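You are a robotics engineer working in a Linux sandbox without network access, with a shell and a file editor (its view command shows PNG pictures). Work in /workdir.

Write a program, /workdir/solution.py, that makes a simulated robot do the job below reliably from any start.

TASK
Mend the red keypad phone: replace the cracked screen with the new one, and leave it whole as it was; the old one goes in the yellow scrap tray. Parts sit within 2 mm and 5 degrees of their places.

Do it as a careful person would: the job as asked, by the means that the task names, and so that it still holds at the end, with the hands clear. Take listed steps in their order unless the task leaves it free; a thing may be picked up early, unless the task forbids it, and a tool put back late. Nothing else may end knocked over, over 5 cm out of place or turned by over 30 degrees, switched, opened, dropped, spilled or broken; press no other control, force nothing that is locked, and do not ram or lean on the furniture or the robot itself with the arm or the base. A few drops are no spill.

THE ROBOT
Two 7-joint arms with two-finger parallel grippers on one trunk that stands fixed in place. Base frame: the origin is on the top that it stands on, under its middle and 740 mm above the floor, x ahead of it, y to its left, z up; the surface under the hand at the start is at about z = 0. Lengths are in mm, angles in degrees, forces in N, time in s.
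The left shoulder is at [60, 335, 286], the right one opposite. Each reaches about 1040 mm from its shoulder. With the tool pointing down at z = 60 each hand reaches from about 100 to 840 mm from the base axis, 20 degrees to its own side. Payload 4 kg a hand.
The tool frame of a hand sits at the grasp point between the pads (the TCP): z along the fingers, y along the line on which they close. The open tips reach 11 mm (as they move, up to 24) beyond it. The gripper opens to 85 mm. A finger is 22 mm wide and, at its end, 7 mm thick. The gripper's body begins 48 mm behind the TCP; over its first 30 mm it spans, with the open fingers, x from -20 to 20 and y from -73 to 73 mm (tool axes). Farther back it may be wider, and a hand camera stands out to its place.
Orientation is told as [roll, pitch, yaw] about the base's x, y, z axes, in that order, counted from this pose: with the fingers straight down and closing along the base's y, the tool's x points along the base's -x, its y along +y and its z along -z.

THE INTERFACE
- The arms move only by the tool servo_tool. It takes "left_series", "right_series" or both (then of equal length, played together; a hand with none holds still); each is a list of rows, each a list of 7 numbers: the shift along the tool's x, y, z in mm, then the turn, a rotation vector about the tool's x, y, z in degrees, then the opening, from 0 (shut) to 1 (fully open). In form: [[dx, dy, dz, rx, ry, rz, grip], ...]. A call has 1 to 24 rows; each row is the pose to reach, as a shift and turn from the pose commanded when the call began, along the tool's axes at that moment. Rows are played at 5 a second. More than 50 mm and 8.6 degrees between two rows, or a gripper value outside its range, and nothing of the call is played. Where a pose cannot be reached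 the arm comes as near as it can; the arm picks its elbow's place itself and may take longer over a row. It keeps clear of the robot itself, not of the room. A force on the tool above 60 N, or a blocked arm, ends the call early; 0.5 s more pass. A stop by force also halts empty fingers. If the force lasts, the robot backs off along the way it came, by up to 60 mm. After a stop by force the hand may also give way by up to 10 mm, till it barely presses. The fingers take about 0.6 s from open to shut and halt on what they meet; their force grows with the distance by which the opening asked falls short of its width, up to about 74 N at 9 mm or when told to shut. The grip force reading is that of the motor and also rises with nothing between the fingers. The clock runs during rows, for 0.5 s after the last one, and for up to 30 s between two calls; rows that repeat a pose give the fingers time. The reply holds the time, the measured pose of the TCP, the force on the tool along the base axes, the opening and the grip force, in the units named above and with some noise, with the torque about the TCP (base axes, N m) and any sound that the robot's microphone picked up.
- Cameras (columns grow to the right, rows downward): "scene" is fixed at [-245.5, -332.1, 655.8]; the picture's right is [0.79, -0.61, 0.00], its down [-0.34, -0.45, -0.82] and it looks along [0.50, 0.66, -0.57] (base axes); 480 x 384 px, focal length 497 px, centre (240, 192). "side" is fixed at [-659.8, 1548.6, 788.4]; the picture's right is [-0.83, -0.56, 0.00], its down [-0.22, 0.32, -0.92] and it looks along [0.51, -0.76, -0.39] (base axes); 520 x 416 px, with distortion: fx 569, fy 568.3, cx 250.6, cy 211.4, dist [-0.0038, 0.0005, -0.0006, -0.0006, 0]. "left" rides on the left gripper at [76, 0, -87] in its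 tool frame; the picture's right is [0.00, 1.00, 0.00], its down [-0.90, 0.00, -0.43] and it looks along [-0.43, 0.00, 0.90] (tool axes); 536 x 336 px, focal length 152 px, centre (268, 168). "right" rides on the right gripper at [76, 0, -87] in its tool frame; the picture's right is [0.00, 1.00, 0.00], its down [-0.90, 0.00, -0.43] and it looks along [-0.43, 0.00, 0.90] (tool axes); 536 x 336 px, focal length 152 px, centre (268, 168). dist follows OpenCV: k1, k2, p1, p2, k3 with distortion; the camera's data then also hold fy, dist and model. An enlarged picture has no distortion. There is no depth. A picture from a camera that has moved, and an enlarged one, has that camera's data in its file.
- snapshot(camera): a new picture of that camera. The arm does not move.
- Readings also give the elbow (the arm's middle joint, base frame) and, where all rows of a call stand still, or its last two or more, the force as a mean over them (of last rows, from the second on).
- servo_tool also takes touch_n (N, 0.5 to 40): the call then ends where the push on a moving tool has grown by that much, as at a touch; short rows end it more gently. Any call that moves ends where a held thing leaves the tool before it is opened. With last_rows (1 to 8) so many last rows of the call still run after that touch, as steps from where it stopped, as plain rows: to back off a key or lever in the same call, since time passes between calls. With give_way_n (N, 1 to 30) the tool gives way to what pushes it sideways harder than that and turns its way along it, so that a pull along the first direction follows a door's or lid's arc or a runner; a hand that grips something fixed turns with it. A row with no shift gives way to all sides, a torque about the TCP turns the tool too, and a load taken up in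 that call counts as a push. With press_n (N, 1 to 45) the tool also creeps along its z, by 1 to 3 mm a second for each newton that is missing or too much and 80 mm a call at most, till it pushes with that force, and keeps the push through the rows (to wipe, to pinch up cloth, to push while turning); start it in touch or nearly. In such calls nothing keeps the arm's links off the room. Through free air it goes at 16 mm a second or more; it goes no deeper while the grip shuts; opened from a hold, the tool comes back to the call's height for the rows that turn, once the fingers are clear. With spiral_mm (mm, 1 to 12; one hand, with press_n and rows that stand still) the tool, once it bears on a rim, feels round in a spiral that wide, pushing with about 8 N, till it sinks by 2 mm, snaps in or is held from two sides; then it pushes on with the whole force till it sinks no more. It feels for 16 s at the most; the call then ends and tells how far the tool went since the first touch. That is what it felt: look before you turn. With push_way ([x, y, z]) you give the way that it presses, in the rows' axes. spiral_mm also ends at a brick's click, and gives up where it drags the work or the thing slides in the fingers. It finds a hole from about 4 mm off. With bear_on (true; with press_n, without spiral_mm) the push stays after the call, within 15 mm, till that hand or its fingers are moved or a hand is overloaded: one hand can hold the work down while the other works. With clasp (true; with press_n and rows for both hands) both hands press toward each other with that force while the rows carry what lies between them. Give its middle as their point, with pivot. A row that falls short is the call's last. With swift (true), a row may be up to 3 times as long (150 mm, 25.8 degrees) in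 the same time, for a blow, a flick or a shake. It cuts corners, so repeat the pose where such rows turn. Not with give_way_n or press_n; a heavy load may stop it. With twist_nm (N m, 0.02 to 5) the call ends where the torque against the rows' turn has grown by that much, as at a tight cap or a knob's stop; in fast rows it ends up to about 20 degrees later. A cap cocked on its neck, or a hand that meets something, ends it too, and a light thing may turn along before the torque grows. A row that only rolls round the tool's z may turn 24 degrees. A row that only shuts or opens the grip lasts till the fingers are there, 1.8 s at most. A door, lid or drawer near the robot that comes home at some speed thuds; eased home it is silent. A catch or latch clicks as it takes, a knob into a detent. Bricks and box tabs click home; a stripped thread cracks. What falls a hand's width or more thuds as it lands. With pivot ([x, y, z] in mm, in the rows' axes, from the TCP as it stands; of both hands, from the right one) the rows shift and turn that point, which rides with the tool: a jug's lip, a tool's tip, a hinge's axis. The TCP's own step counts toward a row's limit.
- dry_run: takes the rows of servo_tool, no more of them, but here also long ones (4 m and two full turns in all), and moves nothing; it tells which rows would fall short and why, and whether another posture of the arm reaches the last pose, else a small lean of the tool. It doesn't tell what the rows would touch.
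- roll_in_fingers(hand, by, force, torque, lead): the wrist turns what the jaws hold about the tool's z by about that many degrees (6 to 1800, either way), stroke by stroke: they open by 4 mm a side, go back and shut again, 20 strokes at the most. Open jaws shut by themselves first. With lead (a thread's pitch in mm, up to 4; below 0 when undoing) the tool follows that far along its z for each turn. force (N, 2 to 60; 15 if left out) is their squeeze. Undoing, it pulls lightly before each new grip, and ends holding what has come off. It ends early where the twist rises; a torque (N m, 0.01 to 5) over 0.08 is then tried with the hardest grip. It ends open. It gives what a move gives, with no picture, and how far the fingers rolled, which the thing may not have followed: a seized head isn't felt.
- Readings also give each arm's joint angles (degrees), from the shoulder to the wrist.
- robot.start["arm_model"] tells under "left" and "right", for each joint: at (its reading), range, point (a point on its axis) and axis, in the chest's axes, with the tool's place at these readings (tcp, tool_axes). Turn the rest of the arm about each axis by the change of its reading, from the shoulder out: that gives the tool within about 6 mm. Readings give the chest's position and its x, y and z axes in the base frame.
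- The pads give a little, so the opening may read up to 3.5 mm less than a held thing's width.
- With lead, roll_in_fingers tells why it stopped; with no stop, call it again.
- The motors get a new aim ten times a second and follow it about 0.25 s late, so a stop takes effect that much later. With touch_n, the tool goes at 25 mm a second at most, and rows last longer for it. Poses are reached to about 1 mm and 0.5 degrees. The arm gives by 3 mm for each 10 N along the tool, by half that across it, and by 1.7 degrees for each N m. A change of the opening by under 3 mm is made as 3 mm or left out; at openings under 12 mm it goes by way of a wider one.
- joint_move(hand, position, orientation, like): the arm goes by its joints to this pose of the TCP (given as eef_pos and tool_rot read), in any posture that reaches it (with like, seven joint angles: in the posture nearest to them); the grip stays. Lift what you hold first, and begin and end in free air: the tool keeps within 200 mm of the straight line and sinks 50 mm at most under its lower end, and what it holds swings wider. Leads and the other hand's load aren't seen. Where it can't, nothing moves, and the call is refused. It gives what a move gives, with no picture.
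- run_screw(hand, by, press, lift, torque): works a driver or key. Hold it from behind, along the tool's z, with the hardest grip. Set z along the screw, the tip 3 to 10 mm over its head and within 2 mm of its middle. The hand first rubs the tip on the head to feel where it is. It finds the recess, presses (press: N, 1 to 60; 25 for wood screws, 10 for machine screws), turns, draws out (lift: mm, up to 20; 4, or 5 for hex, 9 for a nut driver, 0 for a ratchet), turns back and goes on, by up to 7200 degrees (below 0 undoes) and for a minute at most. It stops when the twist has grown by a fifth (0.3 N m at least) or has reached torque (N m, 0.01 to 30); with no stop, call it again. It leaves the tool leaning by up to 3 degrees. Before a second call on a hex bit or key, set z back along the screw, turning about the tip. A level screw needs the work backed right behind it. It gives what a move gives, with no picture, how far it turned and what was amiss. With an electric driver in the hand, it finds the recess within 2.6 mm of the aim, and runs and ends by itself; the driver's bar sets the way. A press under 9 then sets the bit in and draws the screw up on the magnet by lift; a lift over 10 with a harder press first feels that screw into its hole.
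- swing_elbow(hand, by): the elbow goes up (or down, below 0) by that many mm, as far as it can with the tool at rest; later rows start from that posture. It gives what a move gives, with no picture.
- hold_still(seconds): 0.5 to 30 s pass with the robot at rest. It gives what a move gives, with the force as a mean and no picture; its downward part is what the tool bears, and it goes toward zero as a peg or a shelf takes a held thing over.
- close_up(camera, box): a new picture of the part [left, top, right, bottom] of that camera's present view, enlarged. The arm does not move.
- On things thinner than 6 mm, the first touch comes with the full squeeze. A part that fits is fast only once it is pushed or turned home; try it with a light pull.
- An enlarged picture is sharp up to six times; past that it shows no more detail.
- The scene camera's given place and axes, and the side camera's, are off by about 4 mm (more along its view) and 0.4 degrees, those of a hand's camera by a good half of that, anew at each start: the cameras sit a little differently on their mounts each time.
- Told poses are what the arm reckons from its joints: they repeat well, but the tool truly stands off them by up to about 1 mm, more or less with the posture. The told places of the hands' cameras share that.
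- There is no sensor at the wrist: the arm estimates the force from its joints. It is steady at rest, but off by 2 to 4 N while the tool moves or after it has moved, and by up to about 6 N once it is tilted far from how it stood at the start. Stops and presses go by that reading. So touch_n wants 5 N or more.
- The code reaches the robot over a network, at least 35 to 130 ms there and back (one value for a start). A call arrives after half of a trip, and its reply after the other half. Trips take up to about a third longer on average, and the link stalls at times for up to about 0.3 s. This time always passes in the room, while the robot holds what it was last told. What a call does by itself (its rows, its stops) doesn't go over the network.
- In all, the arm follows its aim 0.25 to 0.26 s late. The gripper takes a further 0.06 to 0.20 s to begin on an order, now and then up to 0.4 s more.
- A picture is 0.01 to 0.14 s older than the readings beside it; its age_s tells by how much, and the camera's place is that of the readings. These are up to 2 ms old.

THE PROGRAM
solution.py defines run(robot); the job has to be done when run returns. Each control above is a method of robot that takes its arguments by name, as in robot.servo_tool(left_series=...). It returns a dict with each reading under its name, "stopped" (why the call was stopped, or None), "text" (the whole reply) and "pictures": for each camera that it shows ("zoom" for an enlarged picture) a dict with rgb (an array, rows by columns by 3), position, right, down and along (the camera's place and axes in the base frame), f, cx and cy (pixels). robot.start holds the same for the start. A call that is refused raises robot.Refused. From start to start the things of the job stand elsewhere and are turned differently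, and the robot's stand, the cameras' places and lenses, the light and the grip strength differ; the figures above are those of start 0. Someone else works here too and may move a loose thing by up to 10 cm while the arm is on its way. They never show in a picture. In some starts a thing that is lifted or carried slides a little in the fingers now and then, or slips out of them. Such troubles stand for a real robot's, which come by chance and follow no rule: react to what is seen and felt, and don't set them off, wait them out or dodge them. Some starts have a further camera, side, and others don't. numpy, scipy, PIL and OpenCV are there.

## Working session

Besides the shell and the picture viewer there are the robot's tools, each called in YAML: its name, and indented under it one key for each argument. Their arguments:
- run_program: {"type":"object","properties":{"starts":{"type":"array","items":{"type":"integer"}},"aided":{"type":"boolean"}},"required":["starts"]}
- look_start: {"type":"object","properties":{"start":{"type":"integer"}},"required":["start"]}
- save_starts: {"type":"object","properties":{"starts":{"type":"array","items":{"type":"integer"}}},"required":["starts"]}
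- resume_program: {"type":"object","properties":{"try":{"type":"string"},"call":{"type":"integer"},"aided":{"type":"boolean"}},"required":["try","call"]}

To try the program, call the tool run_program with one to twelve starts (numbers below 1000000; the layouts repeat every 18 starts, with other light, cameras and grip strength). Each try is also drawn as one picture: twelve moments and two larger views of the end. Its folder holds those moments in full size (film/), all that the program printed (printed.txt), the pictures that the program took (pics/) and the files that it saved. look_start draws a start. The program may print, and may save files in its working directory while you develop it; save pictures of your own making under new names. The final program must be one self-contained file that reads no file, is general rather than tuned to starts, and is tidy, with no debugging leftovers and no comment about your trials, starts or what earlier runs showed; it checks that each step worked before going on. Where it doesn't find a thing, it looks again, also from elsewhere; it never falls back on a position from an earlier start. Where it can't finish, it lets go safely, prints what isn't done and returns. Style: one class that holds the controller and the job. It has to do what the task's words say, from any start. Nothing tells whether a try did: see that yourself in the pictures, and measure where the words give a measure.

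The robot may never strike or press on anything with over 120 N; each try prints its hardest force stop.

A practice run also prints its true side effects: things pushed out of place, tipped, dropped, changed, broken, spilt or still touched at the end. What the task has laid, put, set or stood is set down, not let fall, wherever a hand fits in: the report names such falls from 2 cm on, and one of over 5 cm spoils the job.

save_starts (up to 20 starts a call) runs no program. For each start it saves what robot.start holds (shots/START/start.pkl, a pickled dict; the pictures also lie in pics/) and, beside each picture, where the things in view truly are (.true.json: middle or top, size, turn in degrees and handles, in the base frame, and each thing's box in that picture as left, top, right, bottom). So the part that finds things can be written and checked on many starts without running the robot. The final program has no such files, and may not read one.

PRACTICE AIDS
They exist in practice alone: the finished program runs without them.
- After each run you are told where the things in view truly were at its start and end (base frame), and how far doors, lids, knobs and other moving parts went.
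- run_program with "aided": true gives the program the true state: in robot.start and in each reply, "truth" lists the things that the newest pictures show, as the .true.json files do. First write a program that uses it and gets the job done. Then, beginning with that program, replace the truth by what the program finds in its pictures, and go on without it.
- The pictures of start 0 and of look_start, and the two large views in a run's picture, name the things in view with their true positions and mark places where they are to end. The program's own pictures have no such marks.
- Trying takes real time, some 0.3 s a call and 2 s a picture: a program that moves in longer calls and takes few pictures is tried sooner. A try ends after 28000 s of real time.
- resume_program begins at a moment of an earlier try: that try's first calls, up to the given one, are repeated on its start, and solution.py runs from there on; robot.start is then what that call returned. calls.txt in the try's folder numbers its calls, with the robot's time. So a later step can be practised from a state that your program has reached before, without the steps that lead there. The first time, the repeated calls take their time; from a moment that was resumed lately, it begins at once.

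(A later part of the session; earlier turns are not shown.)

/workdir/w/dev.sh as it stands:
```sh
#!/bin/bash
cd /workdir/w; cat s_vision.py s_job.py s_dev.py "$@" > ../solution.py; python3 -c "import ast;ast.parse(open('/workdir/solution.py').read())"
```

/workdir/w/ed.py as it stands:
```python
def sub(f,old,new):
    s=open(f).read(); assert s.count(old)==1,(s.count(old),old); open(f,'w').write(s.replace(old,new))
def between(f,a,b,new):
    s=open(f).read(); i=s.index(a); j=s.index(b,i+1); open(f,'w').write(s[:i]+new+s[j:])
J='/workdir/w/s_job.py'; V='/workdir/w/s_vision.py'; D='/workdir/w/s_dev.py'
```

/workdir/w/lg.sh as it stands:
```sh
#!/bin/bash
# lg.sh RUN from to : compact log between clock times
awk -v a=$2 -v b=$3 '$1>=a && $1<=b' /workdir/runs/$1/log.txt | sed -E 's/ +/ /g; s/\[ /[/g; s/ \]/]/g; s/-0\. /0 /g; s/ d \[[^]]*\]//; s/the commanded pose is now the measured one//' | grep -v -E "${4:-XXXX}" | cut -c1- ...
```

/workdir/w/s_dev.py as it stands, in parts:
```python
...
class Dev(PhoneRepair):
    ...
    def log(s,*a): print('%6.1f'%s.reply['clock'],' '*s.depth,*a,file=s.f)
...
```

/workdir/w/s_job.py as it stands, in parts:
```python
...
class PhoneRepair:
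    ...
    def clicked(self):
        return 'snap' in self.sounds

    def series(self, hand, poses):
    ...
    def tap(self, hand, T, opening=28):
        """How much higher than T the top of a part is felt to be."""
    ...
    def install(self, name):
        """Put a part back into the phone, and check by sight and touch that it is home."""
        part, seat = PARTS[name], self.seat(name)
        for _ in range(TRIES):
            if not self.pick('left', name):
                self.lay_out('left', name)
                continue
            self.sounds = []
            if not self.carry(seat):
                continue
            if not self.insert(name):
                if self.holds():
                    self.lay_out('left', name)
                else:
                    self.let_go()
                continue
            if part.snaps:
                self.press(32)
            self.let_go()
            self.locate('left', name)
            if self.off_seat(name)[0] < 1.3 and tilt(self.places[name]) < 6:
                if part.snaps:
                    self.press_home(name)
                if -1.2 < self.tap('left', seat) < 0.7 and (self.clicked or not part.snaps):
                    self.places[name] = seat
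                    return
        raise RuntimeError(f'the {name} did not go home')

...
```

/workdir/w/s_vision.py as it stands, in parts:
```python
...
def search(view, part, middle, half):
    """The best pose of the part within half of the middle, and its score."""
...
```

run_program:
  starts: [42,43,44,45,46,47,48,49,50,51,52,53]

```text
start 42: the program ran to its end; ended at 412 s after 311 calls; force stops 0; side effects: none; picture: runs/062_start42/film.png
truly, at the start (base frame, mm): new screen middle [254.0, 165.0, 13.0], turned -61.0 degrees; red faceplate middle [175.0, 340.0, 19.0], turned -90.0 degrees; inner frame middle [175.0, 340.0, 24.0], turned -90.0 degrees; red battery cover middle [175.0, 340.0, 24.0], turned -90.0 degrees; yellow scrap tray top [80.0, 155.0, 4.0], turned -90.0 degrees; keypad phone leaflet middle [492.0, 263.0, 133.0], turned -90.0 degrees; screen rest middle [249.0, 163.0, 6.0], turned -61.0 degrees; ribbed rest middle [155.0, 540.0, 6.0], turned -90.0 degrees; yellow scrap tray middle [80.0, 155.0, 13.0], turned -90.0 degrees
truly, at the end (base frame, mm): new screen middle [175.0, 366.0, 18.0], turned -90.0 degrees; red faceplate middle [175.0, 340.0, 19.0], turned -90.0 degrees; inner frame middle [175.0, 340.0, 24.0], turned -90.0 degrees; red battery cover middle [175.0, 340.0, 24.0], turned -90.0 degrees; cracked screen middle [75.0, 157.0, 6.0], turned -55.0 degrees; yellow scrap tray top [80.0, 155.0, 4.0], turned -90.0 degrees; screen rest middle [249.0, 163.0, 6.0], turned -61.0 degrees; ribbed rest middle [155.0, 540.0, 6.0], turned -90.0 degrees; yellow scrap tray middle [80.0, 155.0, 13.0], turned -90.0 degrees; keypad phone leaflet middle [492.0, 263.0, 133.0], turned -90.0 degrees
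Done: the phone is whole with its new screen, and the cracked one is in the scrap tray.
412.2 R4p F p28 p32 p20

start 43: the program ran to its end; ended at 403 s after 308 calls; force stops 0; side effects: none; picture: runs/062_start43/film.png
truly, at the start (base frame, mm): new screen middle [282.0, 146.0, 13.0], turned -70.0 degrees; red faceplate middle [175.0, 340.0, 19.0], turned -90.0 degrees; inner frame middle [175.0, 340.0, 24.0], turned -90.0 degrees; red battery cover middle [175.0, 340.0, 24.0], turned -90.0 degrees; yellow scrap tray top [80.0, 155.0, 4.0], turned -90.0 degrees; keypad phone leaflet middle [467.0, 283.0, 133.0], turned -86.0 degrees; screen rest middle [277.0, 144.0, 6.0], turned -70.0 degrees; ribbed rest middle [155.0, 540.0, 6.0], turned -90.0 degrees
truly, at the end (base frame, mm): new screen middle [175.0, 366.0, 18.0], turned -90.0 degrees; inner frame middle [175.0, 340.0, 24.0], turned -90.0 degrees; red battery cover middle [175.0, 340.0, 24.0], turned -90.0 degrees; cracked screen middle [76.0, 159.0, 6.0], turned -55.0 degrees; yellow scrap tray top [80.0, 155.0, 4.0], turned -90.0 degrees; screen rest middle [277.0, 144.0, 6.0], turned -70.0 degrees; ribbed rest middle [155.0, 540.0, 6.0], turned -90.0 degrees; yellow scrap tray middle [80.0, 155.0, 13.0], turned -90.0 degrees; keypad phone leaflet middle [467.0, 283.0, 133.0], turned -86.0 degrees
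Done: the phone is whole with its new screen, and the cracked one is in the scrap tray.
403.1 R6p F p26 p29 p12

start 44: the program ran to its end; ended at 581 s after 481 calls; force stops 0; side effects: none; picture: runs/062_start44/film.png
truly, at the start (base frame, mm): new screen middle [224.0, 167.0, 13.0], turned -76.0 degrees; red faceplate middle [175.0, 340.0, 19.0], turned -90.0 degrees; inner frame middle [175.0, 340.0, 24.0], turned -90.0 degrees; red battery cover middle [175.0, 340.0, 24.0], turned -90.0 degrees; yellow scrap tray top [80.0, 155.0, 4.0], turned -90.0 degrees; keypad phone leaflet middle [471.0, 376.0, 133.0], turned -79.0 degrees; screen rest middle [219.0, 165.0, 6.0], turned -76.0 degrees; ribbed rest middle [155.0, 540.0, 6.0], turned -90.0 degrees
truly, at the end (base frame, mm): new screen middle [175.0, 366.0, 18.0], turned -90.0 degrees; red faceplate middle [175.0, 340.0, 19.0], turned -90.0 degrees; inner frame middle [175.0, 340.0, 24.0], turned -90.0 degrees; red battery cover middle [175.0, 340.0, 24.0], turned -90.0 degrees; cracked screen middle [78.0, 157.0, 6.0], turned -55.0 degrees; yellow scrap tray top [80.0, 155.0, 4.0], turned -90.0 degrees; screen rest middle [219.0, 165.0, 6.0], turned -76.0 degrees; ribbed rest middle [155.0, 540.0, 6.0], turned -90.0 degrees; yellow scrap tray middle [80.0, 155.0, 13.0], turned -90.0 degrees; keypad phone leaflet middle [471.0, 376.0, 133.0], turned -79.0 degrees
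Done: the phone is whole with its new screen, and the cracked one is in the scrap tray.
580.8 R5p F !the held thing left th F c- p12 p16 p16 p12 p15 p16 p16 p28 p17

start 45: the program ran to its end; ended at 374 s after 301 calls; force stops 0; side effects: none; picture: runs/062_start45/film.png
truly, at the start (base frame, mm): new screen middle [238.0, 177.0, 13.0], turned -84.0 degrees; red faceplate middle [175.0, 340.0, 19.0], turned -90.0 degrees; inner frame middle [175.0, 340.0, 24.0], turned -90.0 degrees; red battery cover middle [175.0, 340.0, 24.0], turned -90.0 degrees; yellow scrap tray top [80.0, 155.0, 4.0], turned -90.0 degrees; keypad phone leaflet middle [488.0, 276.0, 133.0], turned -98.0 degrees; screen rest middle [233.0, 176.0, 6.0], turned -84.0 degrees; ribbed rest middle [155.0, 540.0, 6.0], turned -90.0 degrees; yellow scrap tray middle [80.0, 155.0, 13.0], turned -90.0 degrees
truly, at the end (base frame, mm): new screen middle [175.0, 366.0, 18.0], turned -90.0 degrees; red faceplate middle [175.0, 340.0, 19.0], turned -90.0 degrees; inner frame middle [175.0, 340.0, 24.0], turned -90.0 degrees; red battery cover middle [175.0, 340.0, 24.0], turned -90.0 degrees; cracked screen middle [77.0, 158.0, 6.0], turned -55.0 degrees; yellow scrap tray top [80.0, 155.0, 4.0], turned -90.0 degrees; screen rest middle [233.0, 176.0, 6.0], turned -84.0 degrees; ribbed rest middle [155.0, 540.0, 6.0], turned -90.0 degrees; yellow scrap tray middle [80.0, 155.0, 13.0], turned -90.0 degrees; keypad phone leaflet middle [488.0, 276.0, 133.0], turned -98.0 degrees
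Done: the phone is whole with its new screen, and the cracked one is in the scrap tray.
374.0 R4p F p18 p30 p16

start 46: the program ran to its end; ended at 401 s after 309 calls; force stops 0; side effects: none; picture: runs/062_start46/film.png
truly, at the start (base frame, mm): new screen middle [281.0, 300.0, 13.0], turned -78.0 degrees; red faceplate middle [175.0, 340.0, 19.0], turned -90.0 degrees; inner frame middle [175.0, 340.0, 24.0], turned -90.0 degrees; red battery cover middle [175.0, 340.0, 24.0], turned -90.0 degrees; yellow scrap tray top [80.0, 155.0, 4.0], turned -90.0 degrees; keypad phone leaflet middle [456.0, 223.0, 133.0], turned -85.0 degrees; ribbed rest middle [155.0, 540.0, 6.0], turned -90.0 degrees; screen rest middle [276.0, 299.0, 6.0], turned -78.0 degrees
truly, at the end (base frame, mm): new screen middle [175.0, 366.0, 18.0], turned -90.0 degrees; red faceplate middle [175.0, 340.0, 19.0], turned -90.0 degrees; inner frame middle [175.0, 340.0, 24.0], turned -90.0 degrees; red battery cover middle [175.0, 340.0, 24.0], turned -90.0 degrees; cracked screen middle [76.0, 158.0, 6.0], turned -55.0 degrees; yellow scrap tray top [80.0, 155.0, 4.0], turned -90.0 degrees; ribbed rest middle [155.0, 540.0, 6.0], turned -90.0 degrees; keypad phone leaflet middle [456.0, 223.0, 133.0], turned -85.0 degrees; yellow scrap tray middle [80.0, 155.0, 13.0], turned -90.0 degrees; screen rest middle [276.0, 299.0, 6.0], turned -78.0 degrees
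Done: the phone is whole with its new screen, and the cracked one is in the scrap tray.
401.2 R6p F p27 p30 p21

start 47: the program ran to its end; ended at 404 s after 307 calls; force stops 0; side effects: none; picture: runs/062_start47/film.png
truly, at the start (base frame, mm): new screen middle [208.0, 155.0, 13.0], turned -71.0 degrees; inner frame middle [175.0, 340.0, 24.0], turned -90.0 degrees; red battery cover middle [175.0, 340.0, 24.0], turned -90.0 degrees; keypad phone leaflet middle [429.0, 310.0, 133.0], turned -92.0 degrees; screen rest middle [204.0, 153.0, 6.0], turned -71.0 degrees; ribbed rest middle [155.0, 540.0, 6.0], turned -90.0 degrees; yellow scrap tray middle [80.0, 155.0, 13.0], turned -90.0 degrees
truly, at the end (base frame, mm): new screen middle [175.0, 366.0, 18.0], turned -90.0 degrees; inner frame middle [175.0, 340.0, 24.0], turned -90.0 degrees; red battery cover middle [175.0, 340.0, 24.0], turned -90.0 degrees; cracked screen middle [75.0, 158.0, 6.0], turned -55.0 degrees; yellow scrap tray top [80.0, 155.0, 4.0], turned -90.0 degrees; screen rest middle [204.0, 153.0, 6.0], turned -71.0 degrees; ribbed rest middle [155.0, 540.0, 6.0], turned -90.0 degrees; yellow scrap tray middle [80.0, 155.0, 13.0], turned -90.0 degrees; keypad phone leaflet middle [429.0, 310.0, 133.0], turned -92.0 degrees
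Done: the phone is whole with its new screen, and the cracked one is in the scrap tray.
404.4 R6p F p27 p27 p18

start 48: the program ran to its end; ended at 394 s after 310 calls; force stops 0; side effects: none; picture: runs/062_start48/film.png
truly, at the start (base frame, mm): new screen middle [212.0, 149.0, 13.0], turned -101.0 degrees; red faceplate middle [175.0, 340.0, 19.0], turned -90.0 degrees; inner frame middle [175.0, 340.0, 24.0], turned -90.0 degrees; red battery cover middle [175.0, 340.0, 24.0], turned -90.0 degrees; yellow scrap tray top [80.0, 155.0, 4.0], turned -90.0 degrees; screen rest middle [207.0, 150.0, 6.0], turned -101.0 degrees; keypad phone leaflet middle [434.0, 349.0, 133.0], turned -84.0 degrees; ribbed rest middle [155.0, 540.0, 6.0], turned -90.0 degrees; yellow scrap tray middle [80.0, 155.0, 13.0], turned -90.0 degrees
truly, at the end (base frame, mm): new screen middle [175.0, 366.0, 18.0], turned -90.0 degrees; inner frame middle [175.0, 340.0, 24.0], turned -90.0 degrees; red battery cover middle [175.0, 340.0, 24.0], turned -90.0 degrees; cracked screen middle [76.0, 158.0, 6.0], turned -55.0 degrees; yellow scrap tray top [80.0, 155.0, 4.0], turned -90.0 degrees; screen rest middle [207.0, 150.0, 6.0], turned -101.0 degrees; ribbed rest middle [155.0, 540.0, 6.0], turned -90.0 degrees; yellow scrap tray middle [80.0, 155.0, 13.0], turned -90.0 degrees; keypad phone leaflet middle [434.0, 349.0, 133.0], turned -84.0 degrees
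Done: the phone is whole with its new screen, and the cracked one is in the scrap tray.
393.7 R5p F p17 p26 p17

start 49: the program ran to its end; ended at 418 s after 324 calls; force stops 0; side effects: none; picture: runs/062_start49/film.png
truly, at the start (base frame, mm): new screen middle [298.0, 236.0, 13.0], turned -61.0 degrees; red faceplate middle [175.0, 340.0, 19.0], turned -90.0 degrees; inner frame middle [175.0, 340.0, 24.0], turned -90.0 degrees; red battery cover middle [175.0, 340.0, 24.0], turned -90.0 degrees; yellow scrap tray top [80.0, 155.0, 4.0], turned -90.0 degrees; keypad phone leaflet middle [495.0, 235.0, 133.0], turned -87.0 degrees; screen rest middle [293.0, 234.0, 6.0], turned -61.0 degrees; ribbed rest middle [155.0, 540.0, 6.0], turned -90.0 degrees
truly, at the end (base frame, mm): new screen middle [175.0, 366.0, 18.0], turned -90.0 degrees; red faceplate middle [175.0, 340.0, 19.0], turned -90.0 degrees; inner frame middle [175.0, 340.0, 24.0], turned -90.0 degrees; red battery cover middle [175.0, 340.0, 24.0], turned -90.0 degrees; cracked screen middle [76.0, 157.0, 6.0], turned -55.0 degrees; yellow scrap tray top [80.0, 155.0, 4.0], turned -90.0 degrees; ribbed rest middle [155.0, 540.0, 6.0], turned -90.0 degrees; screen rest middle [293.0, 234.0, 6.0], turned -61.0 degrees; yellow scrap tray middle [80.0, 155.0, 13.0], turned -90.0 degrees; keypad phone leaflet middle [495.0, 235.0, 133.0], turned -87.0 degrees
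Done: the phone is whole with its new screen, and the cracked one is in the scrap tray.
418.3 R4p F p13 p36- p38 p16

start 50: the program ran to its end; ended at 397 s after 321 calls; force stops 0; side effects: none; picture: runs/062_start50/film.png
truly, at the start (base frame, mm): new screen middle [256.0, 141.0, 13.0], turned -83.0 degrees; red faceplate middle [175.0, 340.0, 19.0], turned -90.0 degrees; inner frame middle [175.0, 340.0, 24.0], turned -90.0 degrees; red battery cover middle [175.0, 340.0, 24.0], turned -90.0 degrees; yellow scrap tray top [80.0, 155.0, 4.0], turned -90.0 degrees; screen rest middle [251.0, 140.0, 6.0], turned -83.0 degrees; keypad phone leaflet middle [448.0, 399.0, 133.0], turned -82.0 degrees; yellow scrap tray middle [80.0, 155.0, 13.0], turned -90.0 degrees; ribbed rest middle [155.0, 540.0, 6.0], turned -90.0 degrees
truly, at the end (base frame, mm): new screen middle [175.0, 366.0, 18.0], turned -90.0 degrees; red faceplate middle [175.0, 340.0, 19.0], turned -90.0 degrees; inner frame middle [175.0, 340.0, 24.0], turned -90.0 degrees; red battery cover middle [175.0, 340.0, 24.0], turned -90.0 degrees; cracked screen middle [75.0, 157.0, 6.0], turned -55.0 degrees; yellow scrap tray top [80.0, 155.0, 4.0], turned -90.0 degrees; screen rest middle [251.0, 140.0, 6.0], turned -83.0 degrees; ribbed rest middle [155.0, 540.0, 6.0], turned -90.0 degrees; yellow scrap tray middle [80.0, 155.0, 13.0], turned -90.0 degrees; keypad phone leaflet middle [448.0, 399.0, 133.0], turned -82.0 degrees
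Done: the phone is whole with its new screen, and the cracked one is in the scrap tray.
396.9 R4p F p21 p32 p20

start 51: the program ran to its end; ended at 450 s after 349 calls; force stops 0; side effects: none; picture: runs/062_start51/film.png
truly, at the start (base frame, mm): new screen middle [215.0, 205.0, 13.0], turned -92.0 degrees; red faceplate middle [175.0, 340.0, 19.0], turned -90.0 degrees; inner frame middle [175.0, 340.0, 24.0], turned -90.0 degrees; red battery cover middle [175.0, 340.0, 24.0], turned -90.0 degrees; yellow scrap tray top [80.0, 155.0, 4.0], turned -90.0 degrees; keypad phone leaflet middle [463.0, 235.0, 133.0], turned -84.0 degrees; screen rest middle [210.0, 205.0, 6.0], turned -92.0 degrees; ribbed rest middle [155.0, 540.0, 6.0], turned -90.0 degrees; yellow scrap tray middle [80.0, 155.0, 13.0], turned -90.0 degrees
truly, at the end (base frame, mm): new screen middle [175.0, 366.0, 18.0], turned -90.0 degrees; red faceplate middle [175.0, 340.0, 19.0], turned -90.0 degrees; inner frame middle [175.0, 340.0, 24.0], turned -90.0 degrees; red battery cover middle [175.0, 340.0, 24.0], turned -90.0 degrees; cracked screen middle [76.0, 156.0, 6.0], turned -55.0 degrees; yellow scrap tray top [80.0, 155.0, 4.0], turned -90.0 degrees; ribbed rest middle [155.0, 540.0, 6.0], turned -90.0 degrees; screen rest middle [210.0, 205.0, 6.0], turned -92.0 degrees; yellow scrap tray middle [80.0, 155.0, 13.0], turned -90.0 degrees; keypad phone leaflet middle [463.0, 235.0, 133.0], turned -84.0 degrees
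Done: the phone is whole with its new screen, and the cracked one is in the scrap tray.
449.6 R3p !the held thing left th F c- g(0.18, 57) F !the held thing left th F c- p28 p22 p15

start 52: the program ran to its end; ended at 375 s after 291 calls; force stops 0; side effects: none; picture: runs/062_start52/film.png
truly, at the start (base frame, mm): new screen middle [232.0, 142.0, 13.0], turned -96.0 degrees; inner frame middle [175.0, 340.0, 24.0], turned -90.0 degrees; red battery cover middle [175.0, 340.0, 24.0], turned -90.0 degrees; yellow scrap tray top [80.0, 155.0, 4.0], turned -90.0 degrees; keypad phone leaflet middle [469.0, 279.0, 133.0], turned -97.0 degrees; screen rest middle [227.0, 143.0, 6.0], turned -96.0 degrees; ribbed rest middle [155.0, 540.0, 6.0], turned -90.0 degrees
truly, at the end (base frame, mm): new screen middle [175.0, 366.0, 18.0], turned -90.0 degrees; inner frame middle [175.0, 340.0, 24.0], turned -90.0 degrees; red battery cover middle [175.0, 340.0, 24.0], turned -90.0 degrees; cracked screen middle [75.0, 158.0, 6.0], turned -55.0 degrees; yellow scrap tray top [80.0, 155.0, 4.0], turned -90.0 degrees; screen rest middle [227.0, 143.0, 6.0], turned -96.0 degrees; ribbed rest middle [155.0, 540.0, 6.0], turned -90.0 degrees; yellow scrap tray middle [80.0, 155.0, 13.0], turned -90.0 degrees; keypad phone leaflet middle [469.0, 279.0, 133.0], turned -97.0 degrees
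Done: the phone is whole with its new screen, and the cracked one is in the scrap tray.
374.8 R5p F p20 p25 p10

start 53: the program ran to its end; ended at 458 s after 376 calls; force stops 0; side effects: none; picture: runs/062_start53/film.png
truly, at the start (base frame, mm): new screen middle [266.0, 262.0, 13.0], turned -91.0 degrees; red faceplate middle [175.0, 340.0, 19.0], turned -90.0 degrees; inner frame middle [175.0, 340.0, 24.0], turned -90.0 degrees; red battery cover middle [175.0, 340.0, 24.0], turned -90.0 degrees; yellow scrap tray top [80.0, 155.0, 4.0], turned -90.0 degrees; keypad phone leaflet middle [423.0, 312.0, 133.0], turned -92.0 degrees; ribbed rest middle [155.0, 540.0, 6.0], turned -90.0 degrees; screen rest middle [261.0, 262.0, 6.0], turned -91.0 degrees
truly, at the end (base frame, mm): new screen middle [175.0, 366.0, 18.0], turned -90.0 degrees; red faceplate middle [175.0, 340.0, 19.0], turned -90.0 degrees; inner frame middle [175.0, 340.0, 24.0], turned -90.0 degrees; red battery cover middle [175.0, 340.0, 24.0], turned -90.0 degrees; cracked screen middle [78.0, 158.0, 6.0], turned -55.0 degrees; yellow scrap tray top [80.0, 155.0, 4.0], turned -90.0 degrees; ribbed rest middle [155.0, 540.0, 6.0], turned -90.0 degrees; screen rest middle [261.0, 262.0, 6.0], turned -91.0 degrees; yellow scrap tray middle [80.0, 155.0, 13.0], turned -90.0 degrees; keypad phone leaflet middle [423.0, 312.0, 133.0], turned -92.0 degrees
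Done: the phone is whole with its new screen, and the cracked one is in the scrap tray.
458.4 R6p F p19 !the held thing left th F c- p34- p36 !the held thing left th F c- p17
```

```bash
cd /workdir/w; grep -n "install" ../runs/062_start44/log.txt; ./lg.sh 062_start44 270 400 'settle|choose_grip|reach_down' | head -130
```

```text
129: 197.1  > install new screen
200: 281.9  > install plate
225: 305.2  > install board
415: 509.5  > install frame
443: 543.5  > install cover
 271.7 < carry True
 271.7 > put_down 4
 276.7 touch 35.3 True [0.3 1. -28.3] [-0.04 0.05 -0.02]
 278.6 > in_tray cracked screen
 279.4 measure #50 cracked screen [79.29 156.64 7.18] r[-1.57 -1.38 35.22] free 0.96 dz -0.5 w 42.8
 279.4 < in_tray True
 281.9 > install plate
 281.9 > pick left plate
 284.2 measure #52 plate [184.03 590.52 11.93] r[0. 0 0.35] free 1.00 dz -0.2 w 44.5
 287.0 touch 5.0 False [0.2 -0.1 -5.2] [0.1 0. -0.1]
 289.5 measure #53 plate [184.43 590.64 19.53] r[0. 0 0.45] free 1.00 dz 0.1 w 34.0
 289.5 < pick True
 289.5 > carry [174.46 366.01 20.73] r[0. 0. 0.28]
 294.4 < carry True
 294.4 > insert plate
 294.4 measure #54 plate [174.5 365.24 32.9] r[0.1 -0.06 0.08] free 0.98 dz -0.2 w 34.0
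 298.4 touch 6.5 True [-0.1 0. -3.6] [0.1 0 0.]
 298.4 measure #55 plate [174.29 366.26 20.6] r[0.1 -0.06 0.09] free 1.00 dz 0.1 w 34.0
 298.4 off_seat [0.31 -0.13] [-0.17 0.26 -0.13] r[0.1 -0.06 -0.18]
 298.4 < insert True
 301.3 measure #56 plate [174.18 366.33 20.73] r[0. 0 0.61] free 1.00 dz -0.1 w 42.8
 301.3 off_seat [0.42 -0.] [-0.28 0.32 -0.] r[0. 0 0.34]
 301.3 > tap left [174.46 366.01 20.73] r[0. 0. 0.28]
 304.5 touch 9.0 True [0.7 -0.5 -3.8] [0 0. -0.1]
 305.2 < tap 0.000303708175039219
 305.2 > install board
 305.2 > pick left board
 307.8 measure #57 board [249.49 559.65 11.51] r[0. 0. 0.36] free 0.99 dz -0.8 w 49.0
 310.7 touch 5.8 False [0.1 0.1 -5.4] [0. 0. 0.]
 313.2 measure #58 board [249.01 559.36 19.] r[0. 0 0.2] free 0.97 dz -0.0 w 38.8
 313.2 < pick True
 313.2 > carry [174.58 340.01 22.13] r[0. 0. 0.28]
 318.3 < carry True
 318.3 > insert board
 318.3 measure #59 board [174.99 339.69 34.9] r[0. 0 0.2] free 0.93 dz -0.9 w 38.8
 329.4 touch 8.5 True [0.4 -0.1 -4.] [0 0.06 0.02]
 329.4 measure #60 board [175.04 340.02 23.58] r[0.01 0.06 0.33] free 0.86 dz -0.8 w 38.8
 329.4 off_seat [0.51 1.45] [0.46 0.01 1.45] r[0.01 0.06 0.06]
 329.4 < insert True
 331.8 ~ ['heard: snap']
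 332.7 press True [[-1.7, 6.5, 12.3], [-0.8, 2.1, 2.4]] [-0.4 -0.1 -1.2]
 335.4 measure #61 board [174.5 340.03 22.11] r[0. 0. 0.38] free 1.00 dz -1.0 w 49.0
 335.4 off_seat [0.17 -0.02] [-0.08 0.02 -0.02] r[0. 0. 0.1]
 335.4 > press_home board
 335.4 > tap left [174.58 340.01 22.13] r[0. 0. 0.28]
 338.4 touch 9.0 True [-0.1 -0.4 -2.9] [0. -0.06 0.08]
 339.1 < tap 0.8003037081750506
 339.1 > pick left board
 340.4 measure #62 board [174.42 339.97 22.12] r[0 0. 0.37] free 0.93 dz -0.6 w 49.0
 344.4 touch 5.8 False [0.4 0.1 -5.3] [0.1 0. -0.]
 351.7 measure #63 board [174.26 339.99 36.81] r[0. 0 0.17] free 0.93 dz -0.5 w 38.8
 351.7 < pick True
 351.7 > carry [174.58 340.01 22.13] r[0. 0. 0.28]
 352.7 < carry True
 352.7 > insert board
 352.7 measure #64 board [174.54 340.06 34.2] r[0. 0 0.2] free 0.93 dz -0.5 w 38.8
 359.5 touch 8.5 True [0.3 -0.1 -4.6] [-0.1 0 -0.]
 359.5 measure #65 board [174.74 339.68 23.3] r[-0.09 -0.07 0.26] free 0.87 dz -0.9 w 38.8
 359.5 off_seat [0.34 1.17] [0.16 -0.33 1.17] r[-0.1 -0.07 -0.02]
 359.5 < insert True
 362.7 ~ ['heard: snap']
 363.7 press True [[-1.2, 5.5, 16.4], [1.2, 0.2, 3.4]] [-0.1 0.5 -1.2]
 366.4 measure #66 board [174.66 340.1 22.12] r[0 0. 0.34] free 0.93 dz -0.4 w 49.0
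 366.4 off_seat [0.13 -0.01] [0.08 0.1 -0.01] r[0 0. 0.06]
 366.4 > press_home board
 366.4 > tap left [174.58 340.01 22.13] r[0. 0. 0.28]
 369.4 touch 9.0 True [0.2 -0.3 -3.6] [0. 0. 0.]
 370.1 < tap 0.7003037081750492
 370.1 > pick left board
 371.4 measure #67 board [174.37 339.71 22.11] r[0. 0. 0.35] free 0.99 dz -0.8 w 49.0
 376.6 touch 5.8 False [-0.1 0.3 -5.9] [0. 0. 0.]
 383.8 measure #68 board [174.72 339.87 37.17] r[-0.4 0.25 0.14] free 0.96 dz -0.9 w 38.8
 383.8 < pick True
 383.8 > carry [174.58 340.01 22.13] r[0. 0. 0.28]
 384.9 < carry True
 384.9 > insert board
 384.9 measure #69 board [174.6 339.99 34.69] r[0. 0.06 0.14] free 0.86 dz -0.5 w 38.8
 389.2 touch 8.5 True [0. -0.7 -4.5] [-0.4 0 0.1]
 389.2 measure #70 board [174.76 339.65 23.65] r[-0.4 0.06 0.29] free 0.89 dz -1.1 w 38.8
 389.2 off_seat [0.36 1.52] [0.17 -0.35 1.52] r[-0.4 0.06 0.01]
 389.2 < insert True
 392.5 ~ ['heard: snap']
 393.4 press True [[-3.0, 5.2, 16.5], [-0.8, 0.3, 1.1]] [0. 0. -0.5]
 396.1 measure #71 board [174.4 339.3 22.12] r[0. 0. 0.7] free 0.97 dz -0.4 w 49.0
 396.1 off_seat [0.86 -0.01] [-0.19 -0.71 -0.01] r[0. 0. 0.42]
 396.1 > press_home board
 396.1 > tap left [174.58 340.01 22.13] r[0. 0. 0.28]
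 399.1 touch 9.0 True [0.1 0.1 -2.4] [0. 0. 0.]
 399.9 < tap 1.2003037081750492
 399.9 > pick left board
```

```bash
cd /workdir/w; python3 - <<'E'
import glob,re,collections,numpy as np
S=collections.defaultdict(list); P=[]
for f in sorted(glob.glob('/workdir/runs/0[4-6]*/log.txt')):
    cur=None
    for l in open(f):
        m=re.search(r'> install (.*)',l)
        if m: cur=m.group(1).strip()
        if '> scrap' in l: cur=None
        if '> survey' in l: cur='survey'
        if '> take_apart' in l: cur=None
        m=re.search(r'< tap (\S+)',l)
        if m and cur: S[cur].append((round(float(m.group(1)),1),f.split('/')[-2]))
        m=re.search(r' < \[ *(\S+) +(\S+) +(\S+) *\] r.* \[',l)
        if m and cur=='survey': P.append(float(m.group(3).strip(']')))
for k,v in S.items(): print(k,len(v),sorted(x[0] for x in v))
print(np.sort(P).round(1))
E
./lg.sh 062_start44 0 40 | tail -22; grep '< tap' ../runs/062_start44/log.txt
```

```text
survey 71 [-4.7, -0.9, -0.9, -0.7, -0.7, -0.7, -0.7, -0.7, -0.5, -0.5, -0.4, -0.4, -0.4, -0.3, -0.3, -0.3, -0.3, -0.3, -0.3, -0.3, -0.3, -0.3, -0.2, -0.2, -0.2, -0.2, -0.2, -0.2, -0.2, -0.2, -0.2, -0.2, -0.1, -0.1, -0.1, -0.1, -0.1, -0.1, -0.1, -0.1, -0.1, -0.1, -0.1, -0.1, -0.1, -0.1, 0.0, 0.0, 0.0, 0.0, -0.0, -0.0, 0.0, -0.0, 0.0, 0.1, 0.1, 0.1, 0.1, 0.1, 0.1, 0.1, 0.1, 0.1, 0.1, 0.1, 0.3, 0.4, 0.4, 0.6, 0.9]
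frame 52 [-0.8, -0.8, -0.7, -0.7, -0.7, -0.6, -0.6, -0.6, -0.5, -0.5, -0.5, -0.5, -0.5, -0.4, -0.4, -0.4, -0.4, -0.4, -0.4, -0.4, -0.4, -0.4, -0.4, -0.4, -0.4, -0.4, -0.4, -0.4, -0.4, -0.4, -0.4, -0.3, -0.3, -0.3, -0.3, -0.3, -0.3, -0.3, -0.3, -0.3, -0.3, -0.3, -0.2, -0.2, -0.2, -0.2, -0.2, -0.2, -0.2, -0.1, -0.1, -0.1]
new screen 52 [-0.5, -0.5, -0.4, -0.4, -0.4, -0.4, -0.4, -0.3, -0.3, -0.3, -0.3, -0.3, -0.3, -0.3, -0.3, -0.3, -0.2, -0.2, -0.2, -0.2, -0.2, -0.2, -0.2, -0.2, -0.2, -0.2, -0.2, -0.2, -0.2, -0.1, -0.1, -0.1, -0.1, -0.1, -0.1, -0.1, -0.1, -0.1, -0.1, -0.1, -0.0, -0.0, 0.0, -0.0, 0.0, 0.0, 0.0, 0.0, -0.0, 0.1, 0.1, 0.1]
plate 51 [-0.6, -0.6, -0.6, -0.6, -0.6, -0.6, -0.5, -0.5, -0.5, -0.4, -0.4, -0.4, -0.4, -0.4, -0.4, -0.4, -0.4, -0.4, -0.4, -0.4, -0.3, -0.3, -0.3, -0.3, -0.3, -0.3, -0.3, -0.3, -0.3, -0.3, -0.2, -0.2, -0.2, -0.2, -0.2, -0.2, -0.2, -0.2, -0.2, -0.2, -0.1, -0.1, -0.1, -0.1, -0.1, -0.1, -0.1, -0.0, -0.0, 0.0, 0.0]
board 57 [0.0, 0.1, 0.2, 0.2, 0.2, 0.2, 0.2, 0.2, 0.2, 0.2, 0.2, 0.3, 0.3, 0.3, 0.3, 0.3, 0.3, 0.3, 0.3, 0.3, 0.4, 0.4, 0.4, 0.4, 0.4, 0.4, 0.4, 0.4, 0.4, 0.4, 0.5, 0.5, 0.5, 0.5, 0.5, 0.5, 0.5, 0.5, 0.5, 0.5, 0.5, 0.5, 0.5, 0.5, 0.5, 0.5, 0.5, 0.5, 0.6, 0.6, 0.7, 0.7, 0.7, 0.7, 0.7, 0.8, 1.2]
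cover 52 [-0.4, -0.4, -0.4, -0.3, -0.3, -0.3, -0.2, -0.2, -0.2, -0.2, -0.2, -0.2, -0.2, -0.1, -0.1, -0.1, -0.1, -0.1, -0.1, -0.1, -0.0, -0.0, 0.0, 0.0, -0.0, 0.0, 0.0, 0.0, 0.0, -0.0, 0.1, 0.1, 0.1, 0.1, 0.1, 0.1, 0.1, 0.1, 0.1, 0.1, 0.1, 0.1, 0.1, 0.2, 0.2, 0.2, 0.2, 0.2, 0.3, 0.3, 0.3, 0.3]
[31.  31.  31.2 31.2 31.2 31.2 31.3 31.5 31.5 31.6 31.6 31.6 31.7 31.7
 31.7 31.7 31.7 31.7 31.7 31.7 31.7 31.7 31.7 31.7 31.8 31.8 31.8 31.8
 31.8 31.8 31.8 31.8 31.8 31.8 31.8 31.8 31.8 31.9 31.9 31.9 31.9 31.9
 31.9 31.9 31.9 31.9 31.9 31.9 32.  32.  32.  32.  32.  32.  32.  32.
 32.1 32.1 32.1 32.1 32.1 32.1 32.1 32.1 32.1 32.3 32.4 32.4 32.6 32.9]
 7.3 < [-1.81 0.02 0.05]
 21.1 measure #5 cover [174.59 340.72 31.98] r[0. 0. 0.36] free 1.00 dz -1.2 w 58.5
 21.1 > tap left [174.59 340.72 31.98] r[0. 0. 0.36]
 24.4 touch 9.0 True [0. -0.2 -4.2] [0. 0. 0.1]
 25.1 < tap -0.6500316851070735
 25.1 [-33.7, 56.4, 46.5, 138.8, -45.1, 68.9, -141.7] [348.8, 532.0, 515.0]
 25.1 < [174.59 340.72 31.33] r[0. 0. 0.36] [153.54 537. 10.33] r[0. 0. 0.]
 25.1 > take_apart
 26.4 measure #6 cover [174.65 339.62 31.32] r[0. 0. 0.25] free 1.00 dz -0.3 w 58.5
 26.4 > take_off cover frame
 26.4 > lay_out left cover
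 26.4 > pick left cover
 27.3 measure #7 cover [174.6 339.71 31.32] r[0. 0. 0.22] free 1.00 dz -0.5 w 58.1
 27.3 > choose_grip left cover ..
 27.3 < choose_grip (0, 57)
 27.3 > reach_down left cover .. 0
 31.1 settle [0.34 0.44 0.27] [0.4 0.07 -0.09] 4s
 32.6 touch 7.0 False [0. -0.4 -7.5] [0. 0. 0.]
 32.6 < reach_down True
 39.9 measure #8 cover [174.64 340.71 46.94] r[-0.2 -0.45 0.2] free 0.92 dz -1.2 w 47.9
 39.9 < pick True
 39.9 > carry [50.54 552. 25.33] r[0. 0. 0.]
  25.1   < tap -0.6500316851070735
 117.5      < tap 0.003926112487377509
 222.4   < tap 0.10030370817504775
 305.2   < tap 0.000303708175039219
 339.1   < tap 0.8003037081750506
 370.1   < tap 0.7003037081750492
 399.9   < tap 1.2003037081750492
 426.5   < tap 0.7003037081750492
 454.9   < tap 0.7003037081750492
 482.0   < tap 0.7003037081750492
 509.5   < tap 0.5003037081750463
 543.5   < tap -0.39969629182495225
 577.6   < tap 0.10030370817504775
```

```bash
cd /workdir/w; python3 - <<'E'
from ed import *
sub(J,"""        return 'snap' in self.sounds
""","""        \"\"\"Whether the last sound of a clip was that of one going home.\"\"\"
        return [sound for sound in self.sounds if sound in ('snap', 'pop')][-1:] == ['snap']
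""")
sub(J,"""                if -1.2 < self.tap('left', seat) < 0.7 and (self.clicked or not part.snaps):
""","""                if (self.clicked or not part.snaps) and -1.5 < self.tap('left', seat) < (1.4 if part.snaps else 0.7):
""")
E
./dev.sh x_drop.py; grep -h "heard" ../runs/06*/log.txt | sed -E 's/^ *[0-9.]+ +//' | sort | uniq -c
```

```text
     12 ~ ['heard: pop']
     43 ~ ['heard: snap']
```

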